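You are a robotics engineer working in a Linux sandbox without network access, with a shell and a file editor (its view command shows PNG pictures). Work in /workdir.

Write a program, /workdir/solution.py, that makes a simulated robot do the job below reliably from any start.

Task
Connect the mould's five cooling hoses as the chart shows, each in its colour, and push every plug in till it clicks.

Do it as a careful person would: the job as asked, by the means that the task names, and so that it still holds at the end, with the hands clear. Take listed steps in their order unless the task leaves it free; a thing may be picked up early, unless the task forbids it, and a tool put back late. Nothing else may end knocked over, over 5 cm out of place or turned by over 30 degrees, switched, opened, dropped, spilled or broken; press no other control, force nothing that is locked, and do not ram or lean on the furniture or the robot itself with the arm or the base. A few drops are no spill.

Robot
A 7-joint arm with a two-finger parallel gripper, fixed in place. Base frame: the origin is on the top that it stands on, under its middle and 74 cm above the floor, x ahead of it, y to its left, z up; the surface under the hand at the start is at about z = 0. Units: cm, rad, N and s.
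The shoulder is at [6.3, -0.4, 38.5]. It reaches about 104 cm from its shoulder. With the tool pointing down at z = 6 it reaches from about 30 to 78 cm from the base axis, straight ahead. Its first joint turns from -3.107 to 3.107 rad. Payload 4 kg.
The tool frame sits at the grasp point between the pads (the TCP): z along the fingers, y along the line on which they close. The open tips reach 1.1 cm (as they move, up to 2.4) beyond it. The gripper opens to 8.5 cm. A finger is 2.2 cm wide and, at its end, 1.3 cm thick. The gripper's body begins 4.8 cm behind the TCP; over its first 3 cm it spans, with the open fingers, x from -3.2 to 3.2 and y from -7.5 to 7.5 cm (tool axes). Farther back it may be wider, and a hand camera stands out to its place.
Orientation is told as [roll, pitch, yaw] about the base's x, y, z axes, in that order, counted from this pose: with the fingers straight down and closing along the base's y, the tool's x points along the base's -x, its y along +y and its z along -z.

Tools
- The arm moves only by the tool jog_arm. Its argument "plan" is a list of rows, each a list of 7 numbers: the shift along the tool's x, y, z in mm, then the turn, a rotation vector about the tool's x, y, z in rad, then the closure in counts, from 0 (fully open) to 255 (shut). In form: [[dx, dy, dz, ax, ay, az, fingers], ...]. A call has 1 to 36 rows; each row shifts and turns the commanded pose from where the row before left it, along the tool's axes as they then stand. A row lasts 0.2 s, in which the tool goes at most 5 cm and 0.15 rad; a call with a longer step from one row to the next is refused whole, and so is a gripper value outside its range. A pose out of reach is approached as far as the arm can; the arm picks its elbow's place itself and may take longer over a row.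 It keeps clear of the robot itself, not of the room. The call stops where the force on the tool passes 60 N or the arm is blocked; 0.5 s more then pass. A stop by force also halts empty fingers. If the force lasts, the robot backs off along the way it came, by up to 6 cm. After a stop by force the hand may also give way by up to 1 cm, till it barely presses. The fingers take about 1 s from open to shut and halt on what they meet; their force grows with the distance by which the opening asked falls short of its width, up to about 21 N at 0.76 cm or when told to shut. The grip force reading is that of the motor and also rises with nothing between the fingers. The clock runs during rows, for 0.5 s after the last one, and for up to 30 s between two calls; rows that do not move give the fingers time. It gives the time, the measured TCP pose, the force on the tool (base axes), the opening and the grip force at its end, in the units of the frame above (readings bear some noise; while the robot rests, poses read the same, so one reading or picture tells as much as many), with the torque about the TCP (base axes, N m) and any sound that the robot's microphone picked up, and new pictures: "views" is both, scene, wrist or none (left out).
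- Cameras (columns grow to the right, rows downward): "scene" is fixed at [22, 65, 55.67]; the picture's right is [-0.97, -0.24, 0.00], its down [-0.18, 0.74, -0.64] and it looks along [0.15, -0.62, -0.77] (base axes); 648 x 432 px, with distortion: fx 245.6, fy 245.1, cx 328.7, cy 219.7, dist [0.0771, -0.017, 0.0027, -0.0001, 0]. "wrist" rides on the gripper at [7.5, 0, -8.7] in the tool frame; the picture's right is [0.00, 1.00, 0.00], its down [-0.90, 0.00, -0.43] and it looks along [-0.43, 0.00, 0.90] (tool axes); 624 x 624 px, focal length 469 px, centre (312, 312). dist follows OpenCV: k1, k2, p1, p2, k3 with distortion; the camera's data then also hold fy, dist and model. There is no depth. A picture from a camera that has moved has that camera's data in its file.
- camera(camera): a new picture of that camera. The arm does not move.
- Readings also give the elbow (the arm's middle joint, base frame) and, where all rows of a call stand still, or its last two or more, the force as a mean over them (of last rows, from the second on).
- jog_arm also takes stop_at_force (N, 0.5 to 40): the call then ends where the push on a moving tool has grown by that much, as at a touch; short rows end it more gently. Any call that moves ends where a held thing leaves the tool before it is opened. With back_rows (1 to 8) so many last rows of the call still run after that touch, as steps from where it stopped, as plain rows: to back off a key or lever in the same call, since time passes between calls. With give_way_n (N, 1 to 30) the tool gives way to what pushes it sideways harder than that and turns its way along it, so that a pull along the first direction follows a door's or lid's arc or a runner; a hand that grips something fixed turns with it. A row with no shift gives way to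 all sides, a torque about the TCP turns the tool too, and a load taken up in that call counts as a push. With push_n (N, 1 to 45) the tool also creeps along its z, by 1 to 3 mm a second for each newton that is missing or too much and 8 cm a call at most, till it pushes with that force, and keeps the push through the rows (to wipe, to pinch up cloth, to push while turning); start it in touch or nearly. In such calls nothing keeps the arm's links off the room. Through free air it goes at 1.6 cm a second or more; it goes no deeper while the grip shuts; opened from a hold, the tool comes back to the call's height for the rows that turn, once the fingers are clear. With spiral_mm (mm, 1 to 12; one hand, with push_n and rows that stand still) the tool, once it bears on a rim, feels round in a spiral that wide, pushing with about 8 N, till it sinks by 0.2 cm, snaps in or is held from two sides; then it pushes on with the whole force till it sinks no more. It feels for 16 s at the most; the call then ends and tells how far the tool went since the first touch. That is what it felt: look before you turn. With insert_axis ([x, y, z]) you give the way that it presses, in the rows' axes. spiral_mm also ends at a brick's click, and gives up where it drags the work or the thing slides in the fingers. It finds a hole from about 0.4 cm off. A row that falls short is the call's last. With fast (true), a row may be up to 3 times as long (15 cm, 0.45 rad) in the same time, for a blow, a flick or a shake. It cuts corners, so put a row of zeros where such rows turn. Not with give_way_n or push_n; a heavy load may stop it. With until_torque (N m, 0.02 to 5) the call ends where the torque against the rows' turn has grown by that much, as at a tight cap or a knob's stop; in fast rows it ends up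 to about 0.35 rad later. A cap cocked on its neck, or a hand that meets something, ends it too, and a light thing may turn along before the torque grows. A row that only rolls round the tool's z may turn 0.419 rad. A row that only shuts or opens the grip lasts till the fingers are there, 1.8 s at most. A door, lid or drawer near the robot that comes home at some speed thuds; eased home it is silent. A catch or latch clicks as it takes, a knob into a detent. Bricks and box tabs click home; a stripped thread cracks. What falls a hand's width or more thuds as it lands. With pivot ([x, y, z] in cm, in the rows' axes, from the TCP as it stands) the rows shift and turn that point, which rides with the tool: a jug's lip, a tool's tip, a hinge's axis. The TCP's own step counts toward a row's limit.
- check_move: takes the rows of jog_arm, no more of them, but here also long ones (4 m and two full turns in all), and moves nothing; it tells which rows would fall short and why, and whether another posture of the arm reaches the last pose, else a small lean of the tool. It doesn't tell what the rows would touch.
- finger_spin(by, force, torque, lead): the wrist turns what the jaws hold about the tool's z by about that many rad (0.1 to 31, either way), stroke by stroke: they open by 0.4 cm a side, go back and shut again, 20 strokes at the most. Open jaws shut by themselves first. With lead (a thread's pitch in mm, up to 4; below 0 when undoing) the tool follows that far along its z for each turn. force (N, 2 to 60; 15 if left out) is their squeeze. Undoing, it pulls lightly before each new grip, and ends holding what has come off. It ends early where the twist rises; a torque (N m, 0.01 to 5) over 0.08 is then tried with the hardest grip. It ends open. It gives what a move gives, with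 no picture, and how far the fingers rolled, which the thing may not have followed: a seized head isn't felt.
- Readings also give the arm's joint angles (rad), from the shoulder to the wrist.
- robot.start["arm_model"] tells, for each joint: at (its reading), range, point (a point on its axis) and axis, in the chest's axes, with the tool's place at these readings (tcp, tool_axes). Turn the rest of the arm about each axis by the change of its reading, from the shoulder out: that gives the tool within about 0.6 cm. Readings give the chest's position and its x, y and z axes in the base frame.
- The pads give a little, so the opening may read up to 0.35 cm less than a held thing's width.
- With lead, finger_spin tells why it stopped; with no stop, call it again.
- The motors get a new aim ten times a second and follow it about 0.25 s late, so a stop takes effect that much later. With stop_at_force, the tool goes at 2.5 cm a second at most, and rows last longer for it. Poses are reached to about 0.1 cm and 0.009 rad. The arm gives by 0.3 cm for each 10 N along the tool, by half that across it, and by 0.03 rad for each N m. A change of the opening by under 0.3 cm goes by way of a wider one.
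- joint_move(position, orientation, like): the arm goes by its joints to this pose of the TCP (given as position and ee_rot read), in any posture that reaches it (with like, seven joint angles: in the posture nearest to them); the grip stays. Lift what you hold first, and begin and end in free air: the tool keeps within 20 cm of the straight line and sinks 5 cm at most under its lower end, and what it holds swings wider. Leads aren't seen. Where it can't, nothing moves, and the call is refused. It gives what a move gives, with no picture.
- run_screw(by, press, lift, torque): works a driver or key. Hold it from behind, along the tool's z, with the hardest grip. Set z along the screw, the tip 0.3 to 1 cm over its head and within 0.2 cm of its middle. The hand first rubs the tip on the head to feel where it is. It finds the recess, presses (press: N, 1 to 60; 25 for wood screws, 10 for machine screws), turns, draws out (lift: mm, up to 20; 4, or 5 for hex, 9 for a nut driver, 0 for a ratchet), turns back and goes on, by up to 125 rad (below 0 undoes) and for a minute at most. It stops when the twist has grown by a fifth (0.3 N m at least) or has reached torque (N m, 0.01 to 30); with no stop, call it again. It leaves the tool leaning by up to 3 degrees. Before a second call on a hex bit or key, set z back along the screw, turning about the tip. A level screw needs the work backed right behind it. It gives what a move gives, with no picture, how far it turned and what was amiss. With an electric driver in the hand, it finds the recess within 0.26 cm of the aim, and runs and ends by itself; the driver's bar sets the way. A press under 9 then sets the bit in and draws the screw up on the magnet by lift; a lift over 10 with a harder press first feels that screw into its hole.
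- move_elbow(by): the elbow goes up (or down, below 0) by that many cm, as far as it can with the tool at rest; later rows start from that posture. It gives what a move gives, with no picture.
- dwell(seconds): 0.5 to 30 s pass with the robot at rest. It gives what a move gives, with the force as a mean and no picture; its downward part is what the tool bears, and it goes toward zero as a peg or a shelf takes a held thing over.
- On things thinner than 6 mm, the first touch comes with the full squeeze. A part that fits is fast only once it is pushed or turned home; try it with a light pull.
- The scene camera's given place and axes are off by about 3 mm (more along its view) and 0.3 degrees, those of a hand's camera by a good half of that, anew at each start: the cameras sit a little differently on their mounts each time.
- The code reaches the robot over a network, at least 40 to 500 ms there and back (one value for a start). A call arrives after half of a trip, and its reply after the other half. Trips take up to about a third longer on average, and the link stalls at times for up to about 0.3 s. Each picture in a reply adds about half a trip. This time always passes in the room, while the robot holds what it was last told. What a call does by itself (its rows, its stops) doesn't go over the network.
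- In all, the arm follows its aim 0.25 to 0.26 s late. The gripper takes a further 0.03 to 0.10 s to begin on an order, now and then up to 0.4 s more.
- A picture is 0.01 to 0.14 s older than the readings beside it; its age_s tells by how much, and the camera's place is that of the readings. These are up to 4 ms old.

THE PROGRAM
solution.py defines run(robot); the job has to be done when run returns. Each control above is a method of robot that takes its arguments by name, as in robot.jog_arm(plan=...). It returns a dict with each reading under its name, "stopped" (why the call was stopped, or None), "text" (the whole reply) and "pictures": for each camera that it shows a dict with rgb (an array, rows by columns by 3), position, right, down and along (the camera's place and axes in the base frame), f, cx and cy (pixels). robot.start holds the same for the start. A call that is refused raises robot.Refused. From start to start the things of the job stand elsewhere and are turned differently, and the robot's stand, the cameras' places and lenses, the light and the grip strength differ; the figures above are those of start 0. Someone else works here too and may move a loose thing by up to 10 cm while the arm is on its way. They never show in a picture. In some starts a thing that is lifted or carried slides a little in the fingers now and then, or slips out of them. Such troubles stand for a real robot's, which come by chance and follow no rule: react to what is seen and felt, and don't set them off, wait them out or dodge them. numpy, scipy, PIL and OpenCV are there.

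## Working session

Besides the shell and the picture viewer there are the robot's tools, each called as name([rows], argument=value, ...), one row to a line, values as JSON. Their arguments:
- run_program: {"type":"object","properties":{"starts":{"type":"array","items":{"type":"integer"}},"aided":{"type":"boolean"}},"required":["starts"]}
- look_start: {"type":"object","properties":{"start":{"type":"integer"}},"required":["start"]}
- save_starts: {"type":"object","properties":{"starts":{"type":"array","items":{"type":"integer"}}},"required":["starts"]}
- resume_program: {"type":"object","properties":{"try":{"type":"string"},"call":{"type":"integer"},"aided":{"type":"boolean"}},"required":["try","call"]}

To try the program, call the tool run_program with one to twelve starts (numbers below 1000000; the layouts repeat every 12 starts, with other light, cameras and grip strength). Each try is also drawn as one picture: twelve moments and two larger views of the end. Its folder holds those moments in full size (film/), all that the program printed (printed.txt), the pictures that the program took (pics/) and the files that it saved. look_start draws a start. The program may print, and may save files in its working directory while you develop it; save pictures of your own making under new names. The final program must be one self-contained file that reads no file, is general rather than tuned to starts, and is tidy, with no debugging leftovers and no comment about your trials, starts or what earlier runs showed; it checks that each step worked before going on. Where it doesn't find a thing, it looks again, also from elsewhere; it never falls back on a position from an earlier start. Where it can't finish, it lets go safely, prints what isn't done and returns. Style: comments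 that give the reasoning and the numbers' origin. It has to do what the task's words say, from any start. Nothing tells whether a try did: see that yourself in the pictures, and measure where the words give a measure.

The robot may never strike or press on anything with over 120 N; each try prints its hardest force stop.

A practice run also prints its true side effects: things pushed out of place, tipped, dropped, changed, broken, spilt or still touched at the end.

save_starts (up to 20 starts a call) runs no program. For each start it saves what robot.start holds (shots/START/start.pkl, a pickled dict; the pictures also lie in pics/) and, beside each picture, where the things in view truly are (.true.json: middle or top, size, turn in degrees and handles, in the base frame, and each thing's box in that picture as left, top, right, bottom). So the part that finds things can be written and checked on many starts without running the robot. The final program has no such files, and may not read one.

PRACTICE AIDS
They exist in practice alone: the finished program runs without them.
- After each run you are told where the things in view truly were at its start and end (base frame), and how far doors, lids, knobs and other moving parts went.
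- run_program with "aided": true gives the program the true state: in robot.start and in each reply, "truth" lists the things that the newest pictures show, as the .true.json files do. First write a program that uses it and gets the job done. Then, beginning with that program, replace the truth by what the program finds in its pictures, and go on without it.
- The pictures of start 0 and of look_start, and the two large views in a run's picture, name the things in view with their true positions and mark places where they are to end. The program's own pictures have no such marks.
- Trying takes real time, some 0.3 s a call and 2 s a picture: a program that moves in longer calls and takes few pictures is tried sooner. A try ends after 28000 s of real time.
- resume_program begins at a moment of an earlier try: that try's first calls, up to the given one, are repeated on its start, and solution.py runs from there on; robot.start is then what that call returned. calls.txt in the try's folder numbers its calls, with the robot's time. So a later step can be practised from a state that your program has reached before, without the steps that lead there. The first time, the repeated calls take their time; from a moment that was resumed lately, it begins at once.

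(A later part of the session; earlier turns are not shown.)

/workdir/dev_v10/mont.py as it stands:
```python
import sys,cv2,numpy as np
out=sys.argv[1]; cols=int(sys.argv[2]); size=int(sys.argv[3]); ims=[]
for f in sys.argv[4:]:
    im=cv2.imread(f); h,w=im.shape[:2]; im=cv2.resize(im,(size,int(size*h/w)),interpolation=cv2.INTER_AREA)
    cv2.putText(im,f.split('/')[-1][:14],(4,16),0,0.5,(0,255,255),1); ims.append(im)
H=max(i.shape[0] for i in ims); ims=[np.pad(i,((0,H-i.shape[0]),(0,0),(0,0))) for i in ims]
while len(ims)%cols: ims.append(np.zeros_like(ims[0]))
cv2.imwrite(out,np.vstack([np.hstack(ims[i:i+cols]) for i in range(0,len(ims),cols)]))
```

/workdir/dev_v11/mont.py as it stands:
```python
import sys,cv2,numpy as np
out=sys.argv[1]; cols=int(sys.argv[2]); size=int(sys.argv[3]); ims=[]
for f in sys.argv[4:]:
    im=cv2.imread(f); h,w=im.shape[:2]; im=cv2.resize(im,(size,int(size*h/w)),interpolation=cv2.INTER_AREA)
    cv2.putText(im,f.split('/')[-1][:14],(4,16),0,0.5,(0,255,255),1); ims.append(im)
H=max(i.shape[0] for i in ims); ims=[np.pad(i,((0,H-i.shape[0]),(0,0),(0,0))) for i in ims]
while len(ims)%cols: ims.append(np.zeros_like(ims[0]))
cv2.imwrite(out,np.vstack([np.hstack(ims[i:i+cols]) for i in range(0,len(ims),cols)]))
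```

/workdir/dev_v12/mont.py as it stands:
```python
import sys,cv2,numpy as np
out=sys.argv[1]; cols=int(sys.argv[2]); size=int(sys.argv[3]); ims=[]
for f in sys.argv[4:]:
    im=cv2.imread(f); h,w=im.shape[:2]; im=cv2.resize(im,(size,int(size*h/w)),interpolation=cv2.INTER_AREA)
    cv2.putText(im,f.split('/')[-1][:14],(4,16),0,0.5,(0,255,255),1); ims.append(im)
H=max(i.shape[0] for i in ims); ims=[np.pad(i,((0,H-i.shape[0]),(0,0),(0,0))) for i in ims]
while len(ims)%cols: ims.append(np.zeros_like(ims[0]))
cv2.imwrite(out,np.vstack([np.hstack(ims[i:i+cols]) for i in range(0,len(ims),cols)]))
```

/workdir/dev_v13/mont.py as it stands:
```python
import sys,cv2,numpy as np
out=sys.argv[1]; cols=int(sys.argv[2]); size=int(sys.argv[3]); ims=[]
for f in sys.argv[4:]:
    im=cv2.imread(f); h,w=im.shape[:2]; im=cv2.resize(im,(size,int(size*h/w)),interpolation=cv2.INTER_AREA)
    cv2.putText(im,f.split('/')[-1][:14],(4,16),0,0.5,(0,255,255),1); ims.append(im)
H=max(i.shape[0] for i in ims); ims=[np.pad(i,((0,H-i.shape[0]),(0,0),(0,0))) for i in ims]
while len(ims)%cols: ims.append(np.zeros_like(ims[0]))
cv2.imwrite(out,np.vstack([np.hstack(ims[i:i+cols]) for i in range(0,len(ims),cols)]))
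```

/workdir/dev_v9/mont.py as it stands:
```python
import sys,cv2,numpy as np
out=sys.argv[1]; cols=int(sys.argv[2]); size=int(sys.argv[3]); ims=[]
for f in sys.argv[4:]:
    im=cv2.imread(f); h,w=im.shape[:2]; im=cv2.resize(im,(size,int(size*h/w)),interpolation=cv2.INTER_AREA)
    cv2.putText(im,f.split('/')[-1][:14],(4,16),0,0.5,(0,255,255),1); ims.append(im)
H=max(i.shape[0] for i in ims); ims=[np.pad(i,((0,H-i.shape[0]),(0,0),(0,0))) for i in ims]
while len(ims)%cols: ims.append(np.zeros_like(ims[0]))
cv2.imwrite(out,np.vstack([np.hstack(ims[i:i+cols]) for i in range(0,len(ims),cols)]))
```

```bash
cd /workdir; cat dev/p7_plan.py
```

```text
# ---------------------------------------------------------------- choosing the next move

DEPTH = PLUG_LENGTH - HEX_END  # of a seated nipple
# A plug to take and the socket for it. risk is the part of the price that moving the hose first could save.
Connect = namedtuple("Connect", "price risk hose end name hold lean")
# A hose to take at one Pose, lift by rise and lay down at another; descent holds the poses
# by which the hand comes down.
Shift = namedtuple("Shift", "price hose hold rise descent drop tether")
Press = namedtuple("Press", "hose hold")  # a seated plug to push home again


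def reachable(planner, p, R, price):
    """Postures for poses that the hand can come to along its fingers, their pose's index and price."""
    kin = planner.kin
    q, owner = kin.postures(p, R) if len(p) else (np.zeros((0, 7)), np.zeros(0, int))
    if not len(q):
        return q, owner, price[owner]
    steps, good = kin.slide(q, (p - 7 * R[:, :, 2])[owner], R[owner])
    good &= (kin.room_to_limits(q) > 0.12) & (planner.gaps(steps[:, -1])[0] > 0.8)
    return q[good], owner[good], (price[owner] + kin.strain(q))[good]


def distinct(q, price, count):
    """The indices of the cheapest postures that aren't much alike."""
    kept = []
    for i in np.argsort(price):
        if len(kept) < count and np.isfinite(price[i]) and all(norm(q[i] - q[k]) > 0.6 for k in kept):
            kept.append(i)
    return kept


def way_in(planner, hold):
    """For Arm.travel: the way to 7 cm short of a hold."""
    return lambda start: planner.route(start, hold.p[None] - 7 * hold.R[:, 2], hold.R[None], near=hold.q)


class Carriage:
    """The ways in which a plug, held so, can be brought upright before its socket.

    legs holds for each way the postures to go through, prices their prices, and falls the
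    direction in which the hose will then leave the socket."""

    def __init__(self, station, hose, end, name, held):
        far, mouth, kin = hose.plugs[1 - end], station.sockets[name], station.arm.kin
        # The short hose hangs clear of the bench from its first plug; the long ones drag their tails.
        hangs = not hose.seated and HOSE_LENGTH[hose.colour] < 30
        reach = HOSE_LENGTH[hose.colour] - 3 if hose.seated else np.inf
        self.planner = station.planner(PLUG_GRIP, hose, held, Tether(far.back, reach, 0.1 if hangs else 1.0))
        side = np.radians(np.arange(15, 166, 15))  # where the hand stands; the front is at 90 degrees
        R = stood_up(held, station.yaw + side + math.pi)
        tip, outward = held.at(PLUG_LENGTH), heading(station.yaw + side)
        if hangs:  # it falls to where its plug last leant: make that in front of the mould, off the hand
            falls = heading(station.yaw + np.radians(np.where(side < 1.5, 128, 52)))
        else:
            falls = unit((far.back - mouth) * [1, 1, 0]) + 0 * outward
        # A hose that leaves on the hand's side comes to lie on the fingers; a whole arch rises above them.
        apart = np.arccos(np.clip(dot(outward, falls), -1, 1))
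        price = 2.5 * np.maximum(0, 1.5 - apart) + 6 * np.maximum(0, 0.7 - apart)
        price *= 0.4 if hose.seated else 1.0
        price += 0.8 * np.abs(side - math.pi / 2) + self.tightness(mouth - R @ tip, R)
        clear = np.flatnonzero(np.isfinite(price))
        q, owner, price = reachable(self.planner, (mouth - R @ tip)[clear], R[clear], price[clear])
        owner, legs, good = clear[owner], [], True
        # The plug is measured again 7 cm before the socket, where its hose doesn't hide it.
        stops = [(mouth + 2 * UP + 7 * outward, R)]
        if hangs:
            stops.append((mouth + 8 * UP + 10 * outward, spin(0.55 * np.cross(UP, falls)) @ R))
        for at, R in stops if len(q) else ():
            steps, reached = kin.slide(q, (at - R @ tip)[owner], R[owner])
            q, good = steps[:, -1], good & reached & (self.planner.gaps(steps)[0].min(1) > 0.3)
            legs.insert(0, q)
        self.legs = np.stack(legs, 1)[good] if legs else np.zeros((0, 1, 7))
        self.prices, self.falls = (price[good], falls[owner[good]]) if legs else (price, falls[:0])

    def tightness(self, p, R):
        """A price for what is near the hand as it pushes the plug in and leaves it."""
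        balls, room = np.r_[finger_balls(READY), HAND_BALLS], self.planner.room
        stops = np.stack([p - DEPTH * UP, p + UP, p + UP - 3.5 * R[:, :, 2], p + UP - 7 * R[:, :, 2]], 1)
        centres = place(balls, stops, R[:, None])
        hard = (room.clearance(centres, balls[:, 3]) + 0.6 * (balls[:, 3] < 0.7)).min((1, 2))
        soft = room.hose_gap(centres, balls[:, 3]).min((1, 2))
        return np.where(hard > 0.3, 2 * np.maximum(0, 0.8 - hard) + 0.8 * np.maximum(0, 1 - soft), np.inf)

    def route(self, start):
        return self.planner.plan(start, self.legs[:, 0], self.prices)

    def start(self, q):
        """The lift from the posture in which the plug is taken and the Route from there, or None."""
        lift = self.planner.way_out(q, 9, UP)
        route = lift and self.route(lift[1])
        return route and (lift[0], route)


class Chooser:
    """Weighs what can be done next. Whatever it gives has a clear way from beginning to end."""

    def __init__(self, station):
        self.station, self.kin = station, station.arm.kin
        self.misses = []  # (what, where) of the holds tried since a plug was last seated
        self.catches = Counter()  # by colour, how often a hose didn't come along
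        self.tugged = set()  # the sockets whose hoses have held the hand back

    def missed(self, what, point):
        """How often a hold near this point has been tried in vain."""
        return sum(norm(point - where) < 2 for kind, where in self.misses if kind == what)

    def choose(self):
        """The next Connect, or a Shift that prepares one. The more Shifts have been made for one
        plug, the poorer a hold is accepted."""
        station = self.station
        # A hose that has held back three times is trapped, and isn't forced.
        trapped = [colour for colour in COLOURS if self.catches[colour] >= 3]
        due = [(hose, names) for hose, names in station.due() if hose.colour not in trapped]
        if not due:
            raise Stuck(f"a {trapped[0]} hose is trapped" if trapped else "the next hose isn't to be seen")
        shifts = sum(kind == "shift" for kind, _ in self.misses)
        # A loose hose on the blocks would be caught under the arches.
        for hose in station.hoses if len(station.home) % 2 == 0 and shifts < 3 else ():
            if not hose.seated and hose.price < SURE + 0.1 and hose.colour not in trapped:
                move = station.astray(hose) and self.shift(hose)
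                if move:
                    return move
        best = self.connect(due)
        if best and shifts < 3 and self.hampered(best.hose):
            # What lies on it is taken off. If it falls back on it twice, the lower one is drawn out.
            upper = [hose for hose, _ in best.hose.under if shifts < 2 and hose.colour not in trapped]
            move = self.best_shift([best.hose, *upper])
            if move:
                return move
        if best is None or best.risk > 3.5 + 1.5 * shifts:
            move = self.best_shift(hose for hose, _ in due)
            if move and (best is None or move.price + 1 < best.risk):
                return move
        if best is None:
            raise Stuck("no plug can be reached")
        return best

    def hampered(self, hose):
        """Whether a hose had better be laid anew. A curled one may fall any way or wind round the
        hand, and one that lies under another would lift that onto its arch."""
        if hose.seated:  # no more than 20 cm of a tail can be drawn out
            return hose.curled or min(hose.crossings(), default=0) > HOSE_LENGTH[hose.colour] - 16
        return hose.curled or bool(hose.under)

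    # Seating a plug.

    def connect(self, due):
        """The cheapest Connect, or None. Ways are worked out only as long as they can still win."""
        plans, best = [], None
        for hose, names in due:
            # The tail of a hose that is begun mustn't be mixed up with a plug of its twin.
            twins = [line[0] for line in self.station.undone()].count(hose.colour) > 1
            if hose.price < (SURE + 0.05 if hose.seated and twins else SURE + 0.2):
                plans += [plan for end in range(hose.seated, 2) if hose.plugs[end].score > 0
                          for plan in self.holds_for(hose, end, names)]
        planner = self.station.planner(READY)
        for least, plan, carriage in sorted(plans, key=lambda entry: entry[0])[:24]:
            if best and least > best.price - 0.5:
                break
            start = carriage.start(plan.hold.q)
            log('  prove', plan.hose.colour, plan.end, plan.name, 'least %.1f risk %.1f' % (least, plan.risk), start and 'total %.1f' % (plan.price + start[1].price))
            if start and (best is None or plan.price + start[1].price < best.price):
                if way_in(planner, plan.hold)(self.station.arm.q):
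                    best = plan._replace(price=plan.price + start[1].price)
        return best

    def holds_for(self, hose, end, names):
        """For good holds on a plug: the least whole price, the Connect without its way, the Carriage."""
        station, plug = self.station, hose.plugs[end]
        p, R, price, lean = plug_holds(station.room(hose, plug.at(2.7)), plug)
        # At the edge of the arm's reach, a socket may be served at one lean alone.
        tried = (np.arange(len(p)) < 24) | (rank_in_cell(np.degrees(lean)[:, None]) < 8)
        p, R, lean = p[tried], R[tried], lean[tried]
        q, owner, price = reachable(station.planner(READY), p, R, price[tried])
        price = price + 3.0 * self.missed("connect", plug.at(2.7)) + 6 * max(0.0, hose.price - 0.35)
        for name in names if len(q) else ():
            extra, least, carriages = self.aftermath(hose, end, name, names), np.full(len(q), np.inf), {}
            for value in np.unique(lean[owner]):
                some = np.flatnonzero(lean[owner] == value)
                held = plug.in_tool(p[owner[some[0]]], R[owner[some[0]]])  # alike for all holds of a lean
                carriage = carriages[value] = Carriage(station, hose, end, name, held)
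                if len(carriage.legs):
                    least[some] = (0.6 * norm(q[some, None] - carriage.legs[:, 0]) + carriage.prices).min(1)
            for i in distinct(q, price + least, 7):
                k = owner[i]
                hold = Pose(p[k], R[k], q[i])
                plan = Connect(price[i] + extra, price[i] + 0.3 * extra, hose, end, name, hold, lean[k])
                yield plan.price + least[i], plan, carriages[lean[k]]

    def prospect(self, room, plug):
        """The price of the best hold that the arm would have on a plug; 6 if it had none."""
        p, R, price, _ = plug_holds(room, plug, LEANS[[0, 3, 5]], ROLLS[:24:2])
        return min([6.0, *reachable(self.station.planner(READY), p[:5], R[:5], price[:5])[2]])

    def aftermath(self, hose, end, name, names):
        """A price for what seating a hose's first plug does to its tail and to other hoses."""
        if hose.seated:
            return 0.0
        station, far, mouth = self.station, hose.plugs[1 - end], self.station.sockets[name]
        # One that lies on others would have to be moved later if it weren't used now.
        price = 4.0 * self.hampered(hose) - 4.0 * bool(station.beneath(hose))
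        if HOSE_LENGTH[hose.colour] < 30:
            # Its sockets are neighbours: a plug in the nearer stands between the arm and the other.
            return price + 1.5 * any(norm(mouth) < norm(station.sockets[other]) for other in names)
        # A tail that has to be pushed may buckle and end anywhere; one that is drawn follows.
        way, along = (far.back - mouth) * [1, 1, 0], unit((far.back - hose.plugs[end].back) * [1, 1, 0])
        price += 0.25 * max(0.0, TAIL[hose.colour][0] - way @ along - 3)
        tail = drooping(seated(hose.colour, name, station.sockets), unit(way)).plugs[1]
        over_edge = max(0.0, station.local(tail.at(PLUG_LENGTH))[1] - station.edge - 1)
        return price + 0.6 * self.prospect(station.room(hose), tail) + 0.7 * over_edge

    def press(self):
        """The next Press, or None. A tug may draw a plug up by 0.3 cm, which the pictures can't
        tell for sure; so once its hose is connected, it is pushed home again."""
        station, planner = self.station, self.station.planner(READY)
        for hose, plug in [(hose, plug) for hose in station.hoses if hose.seated == 2
                           for plug in hose.plugs if plug.socket in self.tugged]:
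            self.tugged.remove(plug.socket)
            p, R, price, _ = plug_holds(station.room(hose, plug.at(2.7)), plug)
            price = price + 2 * R[:, :, 2] @ station.axes[:, 1]  # the hand is to come from the front
            q, owner, price = reachable(planner, p, R, price)
            for i in distinct(q, price, 7):
                hold = Pose(p[owner[i]], R[owner[i]], q[i])
                if way_in(planner, hold)(station.arm.q):
                    log('  press', plug.socket, 'price %.1f' % price[i], hold.R[:, 2] @ station.axes)
                    return Press(hose, hold)
            log('  NO PRESS', plug.socket)
        return None

    # Moving a hose so that its plugs lie free.

    def layings(self, hose):
        """(price, turn, Hose) for the best places to lay a hose down, the cheapest first.

        A hose with a seated plug is swung round that plug, a loose one is laid along the bench."""
        station, room, spine = self.station, self.station.room(hose), hose.spine()
        flat = station.tidy(hose)
        if hose.seated:
            pivot = hose.plugs[0].back
            way = unit((spine[round(hose.shown * (len(spine) - 1))] - pivot) * [1, 1, 0])
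            shape = hose if flat else drooping(hose.plugs[0], way)
            now = wrap(bearing(way) - station.yaw - math.pi / 2)  # counted from the front
            turns = np.radians(np.arange(-78, 79, 6)) - now
            motions = [(turn, pivot) for turn in turns if abs(turn) > 0.08 or not flat]
        else:
            middle, length = len(spine) // 2, HOSE_LENGTH[hose.colour]
            pivot = spine[middle] * [1, 1, 0]
            way = unit(((spine[-1] - spine[0]) if flat else spine[middle + 1] - spine[middle - 1]) * [1, 1, 0])
            ends = [Plug(hose.colour, pivot + 0.8 * UP + sign * length / 2 * way, sign * way) for sign in (-1, 1)]
            shape = hose if flat else guessed(ends)
            square = wrap(2 * (station.yaw - bearing(way))) / 2
            turns = (0, 0.15, -0.15) if flat else (0, math.pi)
            # Lanes 3 cm apart, a hose and a finger, between the blocks' front and the bench's edge.
            motions = [(square + turn, station.world((u, v, 0))) for turn in turns
                       for u in (-18, -11, -4) for v in (11, 14, 17, 20, 23)]
        rated, lower = [], {other: cKDTree(other.body()[:, :2]) for other, _ in station.beneath(hose)}
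        for turn, at in motions:
            new = shape.moved(at - spin(UP * turn) @ pivot, spin(UP * turn))
            v = station.local(new.body()[:, :3])[:, 1]
            price = 0.03 * new.plugs[1].apart(shape.plugs[1]) + max(0.0, v.max() - station.edge + 1)
            if not hose.seated:  # an end may land 7 cm to a side, and nothing would keep it on the bench
                price += 0.5 * max(0.0, 9 - v.min()) + 0.06 * max(0.0, v.max() - station.edge + 8) ** 2
            # It is to come off those that it lies on, and as a rule lands within 4 cm of its lane.
            price += sum(2 * ramp(tree.query(new.spine()[:, :2])[0].min(), 5, 1) for tree in lower.values())
            for plug in new.plugs[hose.seated:] if price < 6 else ():
                # It won't land exactly there, so the places to either side count too.
                for side in (-1.5, 0, 1.5):
                    near = plug.moved(side * square_to(plug.axis)[0], np.eye(3))
                    offers = plug_holds(room, near, LEANS[[0, 3]], ROLLS[:24:3])[2]
                    price += min([6.0, *offers]) / 5 / (2 - hose.seated)
            rated.append((price, turn, new))
        best = []
        for price, turn, new in sorted(rated, key=lambda entry: entry[0]):
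            if len(best) >= 8 and price > best[0][0]:
                break
            price += 0.4 * np.mean([self.prospect(room, plug) for plug in new.plugs[hose.seated:]])
            best = sorted(best + [(price, turn, new)], key=lambda entry: entry[0])
        return best

    def pinches(self, hose, prices):
        """The best holds on a hose, given a price for each point of its spine: poses, prices, points."""
        spine, room = hose.spine(), self.station.room(hose)
        usable = np.arange(6 * hose.seated, round(hose.shown * (len(spine) - 1)) + (1 if hose.shown == 1 else -1))
        # Heights are traced to 1 cm only, so another hose that runs just under it might be taken along.
        beneath = spine[:, None] - np.array([[0.0], [0.5], [1.0]]) * UP
        prices = prices + 20 * (room.hose_gap(beneath, HOSE_RADIUS).min(1) < 0.2)
        # A thin hose turns to fit the pads, so they may be set askew to keep the hand off a block.
        # A plug wouldn't go between them then, and it takes up the spine's last three points.
        index, sign, askew = (grid.ravel() for grid in np.meshgrid(usable, (-1, 1), (0, -0.5, 0.5)))
        fits = (askew == 0) | (np.minimum(index, len(spine) - 1 - index) >= 3)
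        index, sign, askew = index[fits], sign[fits], askew[fits]
        axes = sign[:, None] * (spin(askew[:, None] * UP) @ hose.tangents()[index, :, None])[..., 0]
        p, R, which, lean, depth = holds(room, spine[index], axes, LEANS[[0, 3, 5]], ROLLS[:24], 1.5)
        index = index[which]
        price = crowding(room, p, R) + prices[index] + np.abs(askew[which]) + 0.5 * lean
        price += 3 * self.missed("shift", p)
        # A traced hose may lie 1 cm lower than it seems. The pads should reach past it even so,
        # since between their edges it may roll out in mid-air.
        lower = np.clip(spine[index, 2] - HOSE_RADIUS, 0, 1) * -R[:, 2, 2] / np.cos(lean)
        price += 30 * np.maximum(0, 0.25 + lower - depth)
        order = [i for i in np.argsort(price) if price[i] < np.inf][:400]
        return p[order], R[order], price[order], index[order]

    def best_shift(self, hoses):
        """The cheapest Shift of any of these hoses, or None."""
        return min(filter(None, map(self.shift, dict.fromkeys(hoses))), key=lambda move: move.price, default=None)

    def upset(self, hose):
        """For each point of a hose's spine, a price for what a lift there does to those that lie on it."""
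        station, spine = self.station, hose.spine()
        price = np.zeros(len(spine))
        for upper, point in hose.under:
            # The upper one is thrown by up to 10 cm: the more, the nearer the crossing is to the pinch.
            apart, front = norm(spine - point), station.local(upper.spine())[:, 1].max()
            price += 1.5 + 2 * ramp(apart, 27, 7) + 0.3 * max(0.0, front - station.edge + 6)
            # Of two that are wound round each other, the one lifted where it is lower takes the other along.
            for other, second in station.beneath(hose):
                price += 6 * (other is upper) * (apart < norm(spine - second))
        return price

    def shift(self, hose):
        """The best Shift for a hose, or None. Near the ends of the arm's reach few pinches will do,
        so if the handiest give nothing, all are tried."""
        return self.shift_among(hose, 24) or self.shift_among(hose, 400)

    def shift_among(self, hose, count):
        """The best Shift by one of the count cheapest pinches on each half of a hose, or None.

        A loose hose that doesn't lie tidily is hauled: taken near one end, drawn up till it hangs
        free, and laid down lengthwise like a rope. A curled tail is turned straight by the hand.
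        Any other hose is carried much as it lies."""
        station, spine = self.station, hose.spine()
        room, planner = station.room(hose), station.planner(READY)
        hauled = not hose.seated and not station.tidy(hose)
        anew = hauled or hose.curled
        along = STRIDE * np.arange(len(spine))
        to_end = np.minimum(along, along[::-1])
        # The farther from the pinch, the more a plug lags behind.
        lag = along[::-1] if hose.seated else 0.6 * (to_end.max() - to_end)
        if hose.shown * (len(spine) - 1) < 6 * hose.seated + 2:
            return None
        # To come out from under another hose, it is taken well away from the crossing.
        crossings, upset = hose.crossings(), self.upset(hose)
        price = (0.2 * np.abs(to_end - 7) if hauled else (0.6 if hose.curled else 0.15) * lag) + upset
        if crossings and hose.seated:
            price += 6 * (along > min(crossings) - 9)
        p, R, price, index = self.pinches(hose, price)
        moves, pinched = [], across(hose.tangents()[index], R[:, :, 1])  # as it will run between the pads
        for worth, turn, new in self.layings(hose)[:6 if hauled else 4] if len(p) else ():
            turns = carrying(pinched, new.tangents()[index]) if anew else spin(UP * turn)
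            p1, R1 = new.spine()[index] + (turns @ (p - spine[index])[..., None])[..., 0], turns @ R
            p1[:, 2] = np.maximum(p1[:, 2], 1.1 - place(finger_balls(READY), 0 * p1, R1)[..., 2].min(1))
            total = price + np.minimum(crowding(room, p1 + UP, R1), 9) + 1.5 * anew * norm(turn_between(R, R1))
            best = np.argsort(total)
            best = best[rank_in_cell(2 * index[best, None] > len(spine)) < count]
            q, owner, total = reachable(planner, p[best], R[best], total[best])
            if not len(q):
                continue
            owner = best[owner]
            steps, good = self.kin.slide(q, p1[owner], R1[owner])
            good &= planner.gaps(steps[:, -1])[0] > 0
            for k in distinct(q, np.where(good, total, np.inf), 12 if hauled else 5):
                i, drop = owner[k], Pose(p1[owner[k]], R1[owner[k]], steps[k, -1])
                tail = min(lag[index[i]], 22 if crossings else 15)
                rise, tether = self.leeway(hose, p[i], along[index[i]], tail)
                if hauled:
                    descent, extra = self.descent(hose, index[i], new, drop)
                else:
                    descent, extra = [(drop.p + min(rise, 10) * UP, drop.R)], 0.0
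                extra += worth + 0.3 * total[k] + 0.7 * upset[index[i]]
                move = Shift(extra, hose, Pose(p[i], R[i], q[k]), rise, descent, drop, tether)
                if move.price < min([np.inf] + [other.price for other in moves]):
                    if self.way_over(move, q[k]) and way_in(planner, move.hold)(station.arm.q):
                        log('  shift', hose.colour, 'price %.1f %.1f up %.1f = %.1f' % (worth, total[k], upset[index[i]], move.price), 'turn %.0f rise %.0f' % (math.degrees(norm(turn_between(R[i], R1[i]))), rise), station.local(p[i]), '->', station.local(p1[i]), *['haul', index[i], (descent[0][0] - drop.p) @ station.axes, 'tilt %.2f' % (norm(turn_between(descent[0][1], drop.R)))] * hauled)
                        moves.append(move)
                        break
            if moves and not hauled:
                break
        return moves[-1] if moves else None

    def leeway(self, hose, p, along, tail):
        """A Shift's rise and Tether, for a pinch at p that is so far along the hose and has a tail beyond it."""
        if not hose.seated:
            # 5 cm clear the other hoses. One that lies on it would be lifted and thrown aside, unless
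            # the end beyond has slid out from under it first. The first 12 cm of a lift draw in
            # little, and 36 cm is about as high as the arm gets at the mould's far end.
            length = HOSE_LENGTH[hose.colour] + 2 * 2.2  # of the spine; a plug's tip is 3.2 cm beyond it
            beyond = [3.2 + (length - at if at > along else at) for at in hose.crossings()]
            return min(14 + max(beyond), 36.0) if beyond else 5.0, Tether(p, np.inf, 0.0)
        # A tail droops by 0.6 of its length. From behind the blocks, it has to pass over them.
        rise = max(5.0, 3 + 0.6 * tail, self.station.astray(hose) * (ARCH_TOP - p[2]))
        tether = Tether(hose.plugs[0].back, along - 4, 1.0)
        while rise > 4 and norm(p + rise * UP - tether.point) > tether.reach:
            rise -= 1
        return rise, tether

    def descent(self, hose, i, new, drop):
        """A Shift's descent for a hose that is hauled by its spine's point i, and a price for it."""
        spine, forth = hose.spine(), new.tangents()[i] * (-1 if 2 * i > len(hose.spine()) else 1)
        to_tip = STRIDE * np.where(np.arange(len(spine)) < i, i, len(spine) - 1 - i) + 3  # on each point's side
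        # Held level, the long side hangs 10 cm out, and its tip 5 cm short of its length down.
        # Tilted up, it arches farther out, which spares the arm's reach; so does going less high.
        tilt, lower = (grid.ravel() for grid in np.meshgrid([0.0, 0.35, 0.7], np.arange(0, 24, 4)))
        out, hang = 10 + 8 * tilt, to_tip.max() - 5 - 8 * tilt
        p = drop.p + np.maximum(0, to_tip.max() - out)[:, None] * forth
        R = spin(tilt[:, None] * np.cross(forth, UP)) @ drop.R
        # What lies on or behind the blocks must be drawn over them, or over the arch that it rests on.
        hurdle = np.maximum(spine[:, 2], 10 * (self.station.local(spine)[:, 1] < 3))
        taut = np.sqrt(np.maximum(0, (to_tip + 2) ** 2 - norm((spine - p[:, None])[..., :2]) ** 2))
        height = np.maximum(hang + 3, ((hurdle + taut - drop.p[2]) * (hurdle > 5)).max(1)) - lower
        reached = self.kin.slide(drop.q, p + height[:, None] * UP, R)[1]
        price = np.where(reached, 0.1 * lower + 0.5 * tilt, np.inf)
        k = price.argmin()
        top, touch = p[k] + height[k] * UP, p[k] + min(height[k], hang[k]) * UP
        return [(top, R[k]), (touch, R[k]), (drop.p + 6 * UP, drop.R)], price[k]

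    def way_over(self, move, q):
        """A Shift's Planner, its lift from the posture q and, for Arm.travel, its way on; or None."""
        planner, (p, R) = self.station.planner(HOSE_GRIP, move.hose, tether=move.tether), move.descent[0]

        def find(start):
            return planner.route(start, p[None], R[None], near=move.drop.q)

        lift = planner.way_out(q, move.rise, UP)
        return lift and find(lift[1]) and (planner, lift[0], find)
```

```bash
cd /workdir; cat /tmp/m.py; ls runs/057_start205 runs/057_start205/pics | head -60; awk '{print substr($0,1,230)}' runs/057_start205/calls.txt | sed -n 95,150p
```

```text
import sys,glob,os,subprocess
d=sys.argv[1]; ids=[int(x) for x in sys.argv[2].split(',')]
files = sorted(glob.glob(d + '/pics/*wrist.png'), key=lambda f: int(os.path.basename(f).split('_')[0]))
num = dict(zip([0] + [int(l.split()[0]) for l in open(d + '/calls.txt') if 'camera' in l], files))
subprocess.run(['python3','dev/mont.py','v/a.png',sys.argv[3],sys.argv[4]]+[num[i] for i in ids])
runs/057_start205:
calls.txt
film
film.png
pics
printed.txt
solution.py

runs/057_start205/pics:
000_scene.json
000_scene.png
000_wrist.json
000_wrist.png
007_wrist.json
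007_wrist.png
010_wrist.json
010_wrist.png
013_wrist.json
013_wrist.png
019_wrist.json
019_wrist.png
023_wrist.json
023_wrist.png
030_wrist.json
030_wrist.png
038_wrist.json
038_wrist.png
043_wrist.json
043_wrist.png
045_wrist.json
045_wrist.png
059_wrist.json
059_wrist.png
079_wrist.json
079_wrist.png
083_wrist.json
083_wrist.png
087_wrist.json
087_wrist.png
091_wrist.json
091_wrist.png
098_wrist.json
098_wrist.png
103_wrist.json
103_wrist.png
115_wrist.json
115_wrist.png
134_wrist.json
134_wrist.png
137_wrist.json
137_wrist.png
141_wrist.json
141_wrist.png
144_wrist.json
144_wrist.png
183_wrist.json
183_wrist.png
186_wrist.json
186_wrist.png
188_wrist.json
95 208.0 s jog_arm
96 211.9 s jog_arm
97 212.9 s jog_arm
98 214.4 s jog_arm
99 219.2 s jog_arm
100 228.7 s jog_arm
101 230.8 s joint_move
102 233.0 s joint_move
103 234.1 s joint_move
104 235.8 s jog_arm
105 235.9 s camera
106 238.8 s joint_move
107 240.7 s joint_move
108 240.9 s camera
109 245.1 s joint_move
110 246.9 s joint_move
111 247.1 s camera
112 250.8 s joint_move
113 251.8 s joint_move
114 252.0 s camera
115 265.7 s jog_arm
116 268.4 s joint_move
117 271.9 s joint_move
118 274.3 s jog_arm
119 277.0 s jog_arm
120 278.1 s jog_arm
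121 279.4 s jog_arm
122 282.2 s jog_arm
123 283.9 s jog_arm
124 284.9 s joint_move
125 288.0 s jog_arm
126 288.9 s joint_move
127 293.2 s jog_arm
128 294.1 s joint_move
129 298.9 s jog_arm
130 299.9 s joint_move
131 304.6 s jog_arm
132 305.6 s joint_move
133 309.8 s jog_arm
134 310.8 s joint_move
135 313.9 s jog_arm
136 314.8 s joint_move
137 316.7 s jog_arm
138 317.6 s joint_move
139 318.5 s jog_arm
140 337.8 s jog_arm
141 340.9 s jog_arm
142 342.2 s jog_arm
143 343.7 s jog_arm
144 353.2 s jog_arm
145 356.8 s joint_move
146 358.5 s jog_arm
147 358.7 s camera
148 361.3 s joint_move
149 364.0 s joint_move
150 364.2 s camera
```

```bash
cd /workdir; ls runs/057_start206/pics | head -40; awk '{print substr($0,1,230)}' runs/057_start206/calls.txt | sed -n 1,60p
```

```text
000_scene.json
000_scene.png
000_wrist.json
000_wrist.png
005_wrist.json
005_wrist.png
010_wrist.json
010_wrist.png
014_wrist.json
014_wrist.png
017_wrist.json
017_wrist.png
021_wrist.json
021_wrist.png
024_wrist.json
024_wrist.png
028_wrist.json
028_wrist.png
032_wrist.json
032_wrist.png
036_wrist.json
036_wrist.png
038_wrist.json
038_wrist.png
050_wrist.json
050_wrist.png
068_wrist.json
068_wrist.png
072_wrist.json
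072_wrist.png
075_wrist.json
075_wrist.png
079_wrist.json
079_wrist.png
123_wrist.json
123_wrist.png
126_wrist.json
126_wrist.png
129_wrist.json
129_wrist.png
1 1.2 s jog_arm
2 5.3 s joint_move
3 6.4 s joint_move
4 6.5 s camera
5 9.3 s joint_move
6 11.4 s joint_move
7 13.0 s joint_move
8 13.1 s camera
9 15.9 s joint_move
10 17.7 s joint_move
11 17.8 s camera
12 20.3 s joint_move
13 22.1 s joint_move
14 22.2 s camera
15 24.9 s joint_move
16 26.6 s joint_move
17 26.8 s camera
18 31.2 s joint_move
19 31.3 s camera
20 34.7 s joint_move
21 36.7 s joint_move
22 36.8 s camera
23 41.8 s joint_move
24 46.3 s joint_move
25 46.4 s camera
26 58.2 s jog_arm
27 60.4 s joint_move
28 60.5 s camera
29 62.6 s joint_move
30 62.7 s camera
31 65.2 s jog_arm
32 67.8 s jog_arm
33 68.7 s jog_arm
34 70.1 s jog_arm
35 74.4 s jog_arm
36 76.7 s joint_move
37 79.2 s joint_move
38 81.2 s joint_move
39 81.3 s camera
40 83.2 s jog_arm
41 84.7 s jog_arm
42 85.7 s jog_arm
43 89.4 s jog_arm
44 93.6 s jog_arm
45 95.2 s jog_arm
46 98.5 s jog_arm
47 99.5 s jog_arm
48 100.8 s jog_arm
49 105.6 s jog_arm
50 115.0 s jog_arm
51 117.7 s joint_move
52 119.3 s jog_arm
53 119.4 s camera
54 122.1 s joint_move
55 124.0 s joint_move
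56 124.0 s camera
57 126.4 s joint_move
58 128.2 s joint_move
59 128.3 s camera
60 130.9 s joint_move
```

```bash
cd /workdir; python3 /tmp/m.py runs/057_start206 8,11,14,17,22,25,28,30,39,53,56,59 4 400; cp v/a.png v/b.png; python3 /tmp/m.py runs/057_start205 105,108,111,114,147,150 3 520; ls runs/057_start206/film runs/057_start205/film; cat /tmp/n.py; cat dev/rp.py
```

```text
runs/057_start205/film:
00_0s.png
01_24s.png
02_47s.png
03_87s.png
04_115s.png
05_149s.png
06_190s.png
07_241s.png
08_315s.png
09_449s.png
10_566s.png
11_698s.png

runs/057_start206/film:
00_0s.png
01_37s.png
02_89s.png
03_122s.png
04_178s.png
05_250s.png
06_346s.png
07_484s.png
08_673s.png
09_788s.png
10_928s.png
11_1030s.png
exec(open('/workdir/dev/fake.py').read())
import sys
V = '-v' in sys.argv
nm = lambda st, h: ('k' if h.colour == 'black' else h.colour[0]) + '%.0f' % st.local(h.spine())[:, 1].mean() + '*' * h.seated
if not V: log = lambda *a: None
for a in [a for a in sys.argv[1:] if a != '-v']:
    run, n, k = map(int, a.split(',')); job = job_at(run, n, k); st = job.station; t = time.process_time()
    print('L%d' % (n % 12), k, ''.join(sorted(st.home)), ' '.join('%s/%s@%.0f' % (nm(st, o), nm(st, h), st.local(p)[0]) for h in st.hoses for o, p in h.under), end=' => ')
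    try: m = job.chooser.choose()
    except Stuck as e: print('STUCK', e); continue
    if isinstance(m, Connect): print('CONNECT', nm(st, m.hose), m.end, m.name, 'price %.1f risk %.1f' % (m.price, m.risk), end=' ')
    else: print('SHIFT', nm(st, m.hose), 'price %.1f rise %.0f' % (m.price, m.rise), st.local(m.hold.p).round(), st.local(m.drop.p).round(), end=' ')
    print('%.0fs' % (time.process_time() - t), flush=True)
# rp.py run start first_ids survey_ids home : rebuild a survey and the choice from a try's pictures (no log needed)
exec(open('/workdir/dev/fake.py').read())
import sys
def rebuild(run, n, ids, home, first=None):
    d = run_dir(run, n); s = dict(start_dict(n))
    files = sorted(glob.glob(d + '/pics/*wrist.png'), key=lambda f: int(os.path.basename(f).split('_')[0]))
    num = dict(zip([0] + [int(l.split()[0]) for l in open(d + '/calls.txt') if 'camera' in l], files))
    rb = Fake(s, s['joint angles']); job = Job(rb); st = job.station
    V = lambda i: View(loadpic(num[i]), st.mount, 8.5)
    early = first or list(num)[1:8]
    pose = max((sight_station(V(i)) for i in [0] + early[:3]), key=lambda x: x[1])[0]
    man = (*(pose[:2] + MANIFOLD_U * heading(pose[2])[:2]), pose[2]); st.furnish(pose, man)
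    views = [V(i) for i in early]
    for v in views: v.hide_behind(st.blocks.boxes)
    error, *poses, sockets, fitting = calibrate(views, sight_block(views, MOULD, pose), sight_block(views, MANIFOLD, man))
    st.mount.error, st.sockets = error, sockets; st.furnish(*poses)
    st.read(views, []); st.home = set(home); views = [V(i) for i in ids]
    st.read(views, [])
    pic = loadpic(num[ids[-1]]); ax = np.column_stack([pic['right'], pic['down'], pic['along']]); R = Rotation.from_matrix(ax @ st.mount.axes.T).as_matrix()
    q = st.arm.kin.postures((pic['position'] - R @ st.mount.place)[None], R[None])[0]
    if len(q): rb.q = q[st.arm.kin.strain(q).argmin()]; job.arm.read(rb.reply())
    return job, views
def overlay(job, views, name='a.png', size=480, cols=4):
    ims = []
    for v in views:
        im = (np.clip(v.rgb, 0, 1) * 255).astype(np.uint8).copy()
        for i, h in enumerate(job.station.hoses):
            col = [(0, 255, 0), (255, 255, 0), (255, 0, 255), (0, 255, 255), (255, 255, 255)][i % 5]
            cv2.polylines(im, [np.int32(v.project(h.line) * 8)], False, col, 1, cv2.LINE_AA, 3)
        ims.append(cv2.resize(im, (size, size), interpolation=cv2.INTER_AREA))
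    save(name, ims, cols)
DEBUG['t'] = 0
if len(sys.argv) > 3:
    job, views = rebuild(int(sys.argv[1]), int(sys.argv[2]), [int(x) for x in sys.argv[3].split(',')], sys.argv[4] if len(sys.argv) > 4 else '')
    overlay(job, views); st = job.station
    print('edge', st.edge, [(h.colour, np.round(st.covered(h), 0)) for h in st.hoses])
    move = job.chooser.choose(); print(type(move).__name__, move.hose.colour, st.local(move.hold.p))
```

View /workdir/v/b.png

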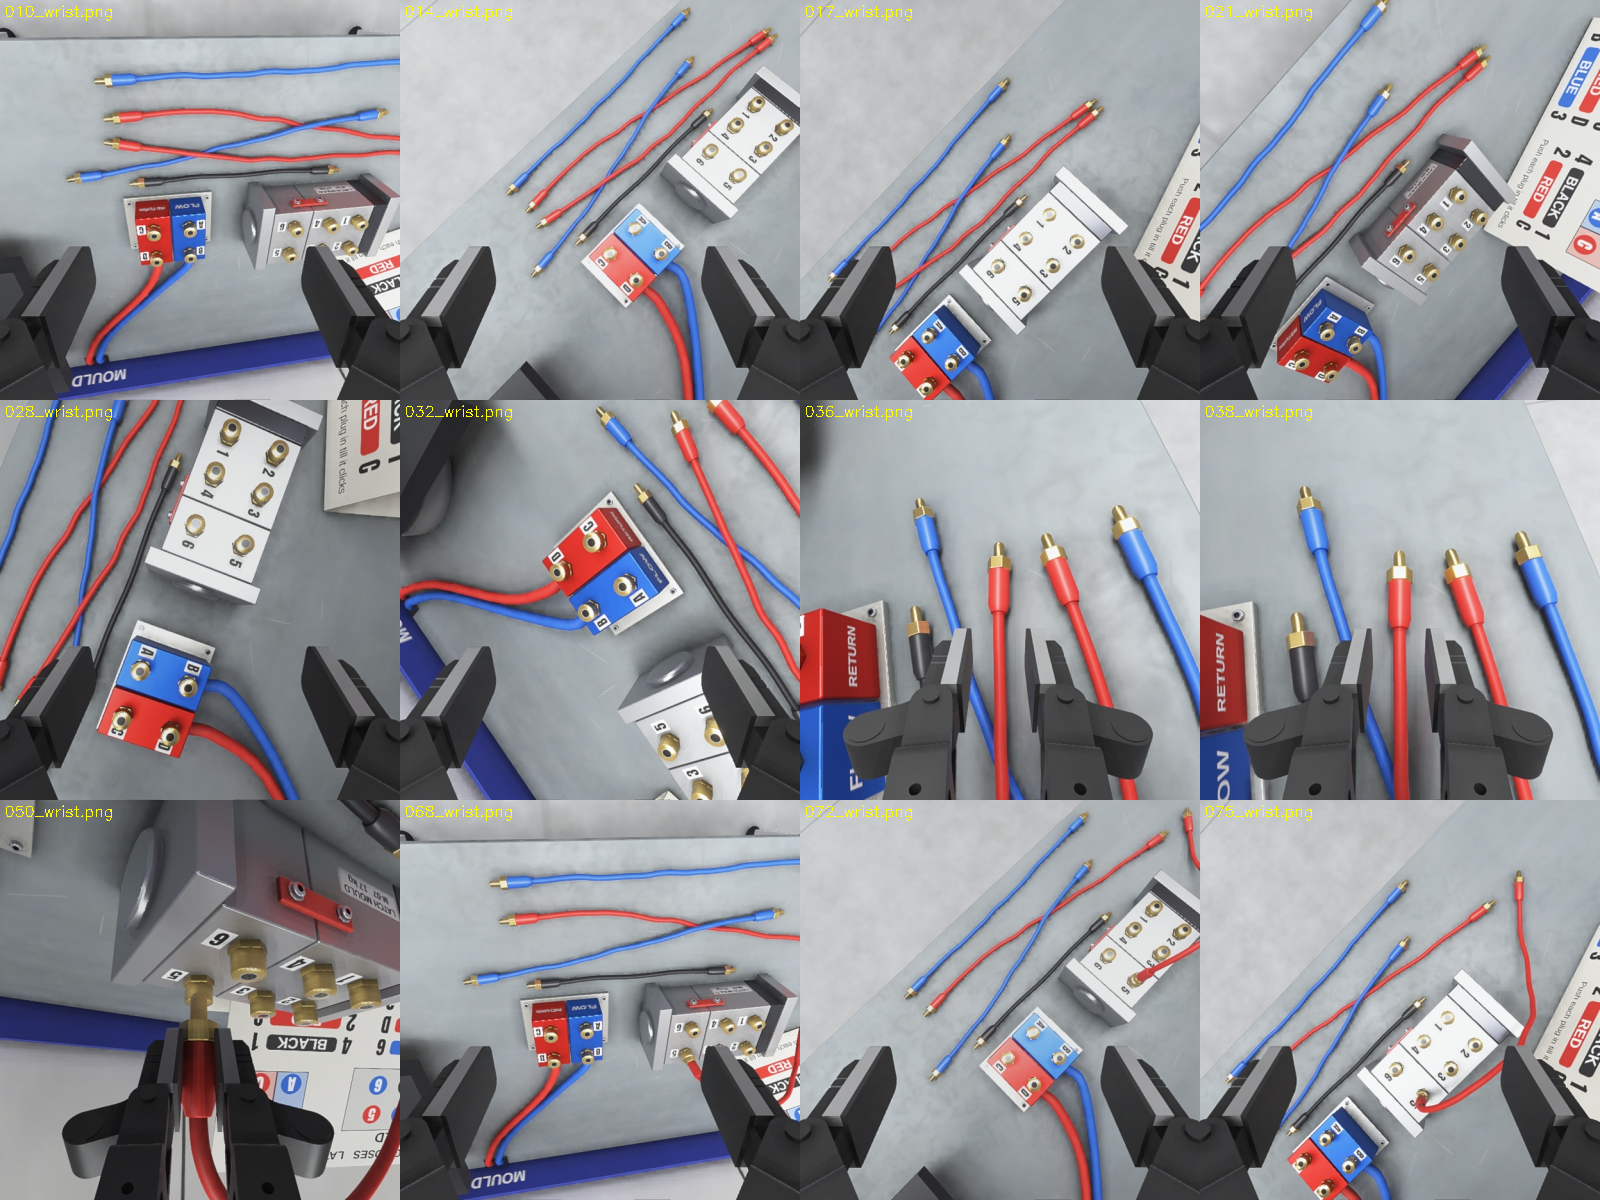

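View /workdir/v/a.png

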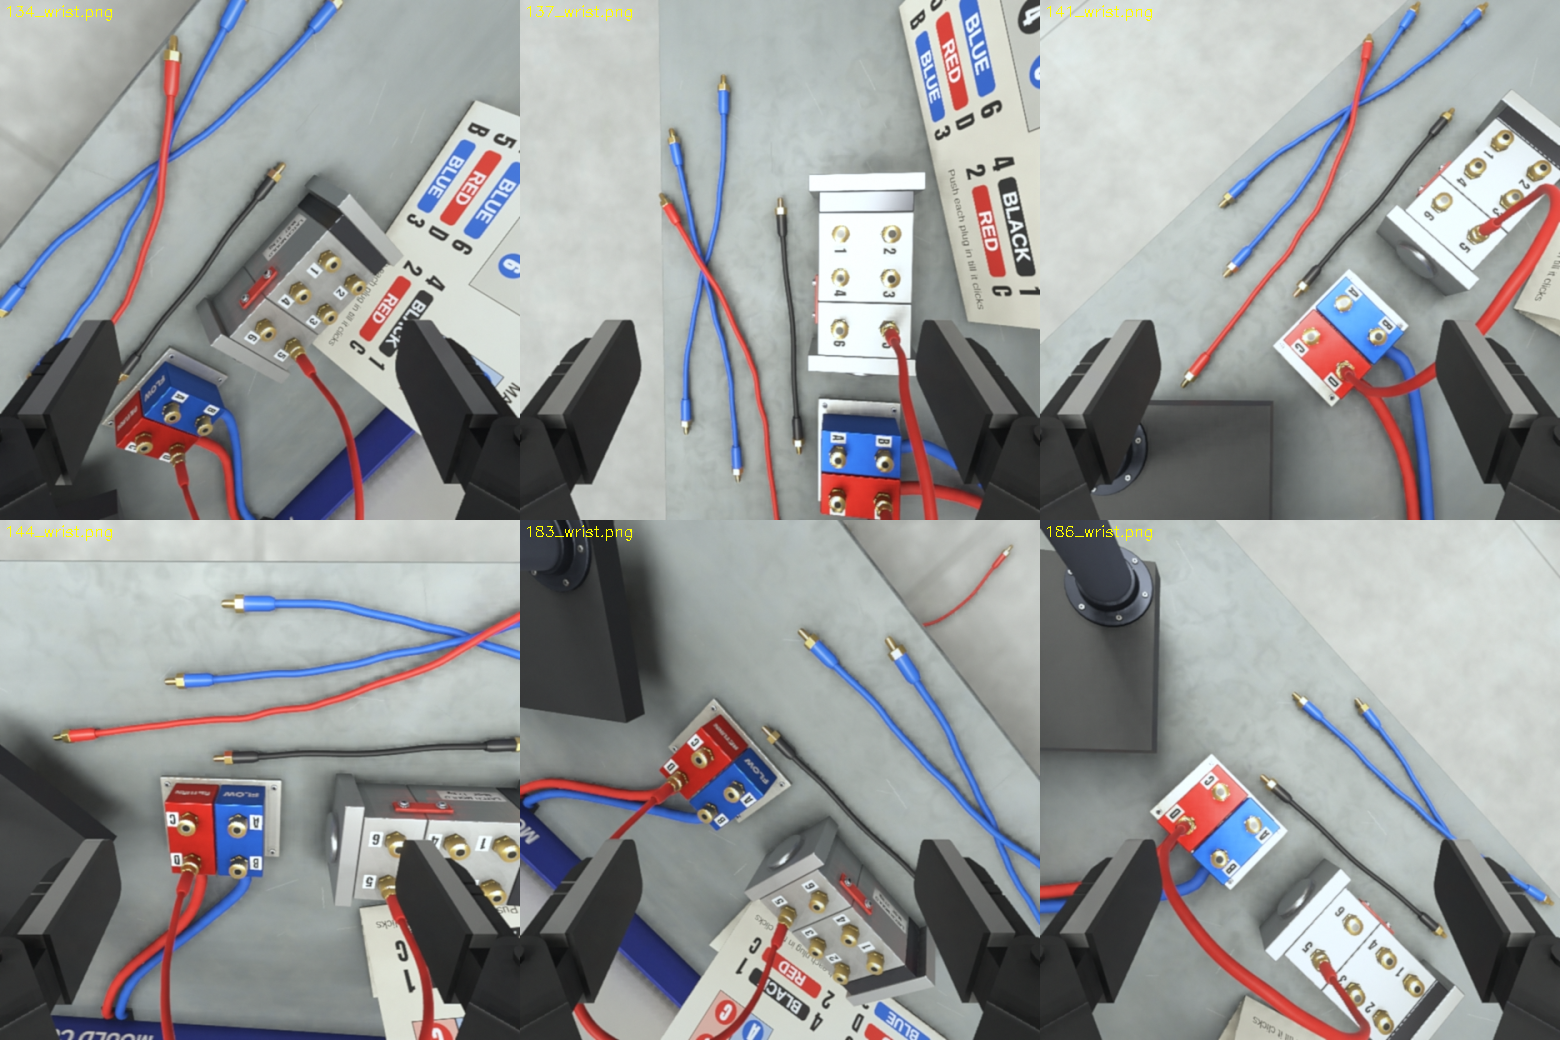

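```bash
cd /workdir; grep camera runs/057_start206/calls.txt | awk '{printf "%s@%s ", $1, $2}'; echo; export OMP_NUM_THREADS=1; sed -i 's/, \[(h.colour, np.round(st.covered(h), 0)) for h in st.hoses\])/)/' dev/rp.py; (cd dev; python3 rp.py 57 205 105,108,111,114 D5 2>&1 | tail -30)
```

```text
4@6.5 8@13.1 11@17.8 14@22.2 17@26.8 19@31.3 22@36.8 25@46.4 28@60.5 30@62.7 39@81.3 53@119.4 56@124.0 59@128.3 62@132.8 97@223.8 100@228.6 103@233.0 106@237.4 111@251.3 115@256.0 125@276.4 140@314.4 143@319.0 146@323.4 149@328.2 156@346.4 159@350.8 171@374.3 186@414.2 189@418.8 192@423.1 195@427.5 200@439.9 202@443.0 211@460.1 226@498.2 229@502.9 232@507.3 235@511.6 239@522.5 241@525.9 251@547.0 266@589.9 268@592.5 271@596.9 274@601.6 279@613.9 283@619.5 292@640.1 307@677.4 310@682.1 313@686.5 316@691.1 321@707.1 323@709.1 332@729.4 346@766.7 349@771.3 352@775.8 355@780.2 359@787.8 361@789.9 370@807.4 385@847.9 388@852.7 391@857.8 394@863.0 427@931.2 430@935.9 433@940.3 436@944.7 438@948.6 441@953.6 444@961.7 446@966.0 449@970.7 452@975.1 455@979.5 457@983.7 460@988.6 463@996.6 465@1000.8 468@1005.6 471@1009.9 474@1014.3 476@1017.1 479@1022.0 482@1030.0 
calibrate 40 40 rms 0.28 err [-0.04 -0.02  0.2 ] [ 0.05  3.95 -3.28] dz 0.01
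survey 1 7 views t 0 cpu 11
    red 0.13 [-42  11   1] 0.87 [ 9 27  1] 0.90 top 2 under red@-19
    red 0.14 [-38  17   1] 0.82 [17 12  1] 0.91 top 1
    blue 0.23 [-21  25   1] 0.81 [25 19  1] 0.71 top 1 under red@1 under blue@1
    blue 0.24 [18 26  1] 0.71 [-28  17   1] 0.81 top 1 under red@2
    black 0.23 [-23   8   1] 0.69 [ 8 11  1] 0.78 top 1
survey 2 4 views t 0 cpu 15
    red 0.35 D 5 top 32
    red 0.14 [-42  11   1] 0.89 [ 9 27  1] 0.88 top 2
    blue 0.16 [25 19  1] 0.86 [-21  25   1] 0.81 top 1 under red@1 under blue@0
    blue 0.19 [-28  17   1] 0.80 [18 26  1] 0.86 top 2 under red@2
    black 0.23 [-23   8   1] 0.66 [ 8 11  1] 0.81 top 1
edge 25.816061264615325
  prove blue 0 B least 3.3 risk 0.4 total 3.3
  shift blue price 1.8 5.0 up 4.1 = 6.4 turn 5 rise 34 [-19.33  18.13   2.73] -> [-33.05  17.     3.01] haul 5 [29.2  0.  37.2] tilt 0.35
  shift red price 1.5 1.0 up 0.0 = 2.6 turn 8 rise 5 [-33.55  11.97   2.73] -> [-22.95  14.     3.01] haul 5 [33.9 -0.  37.9] tilt 0.70
Shift red [-33.55  11.97   2.73]
```

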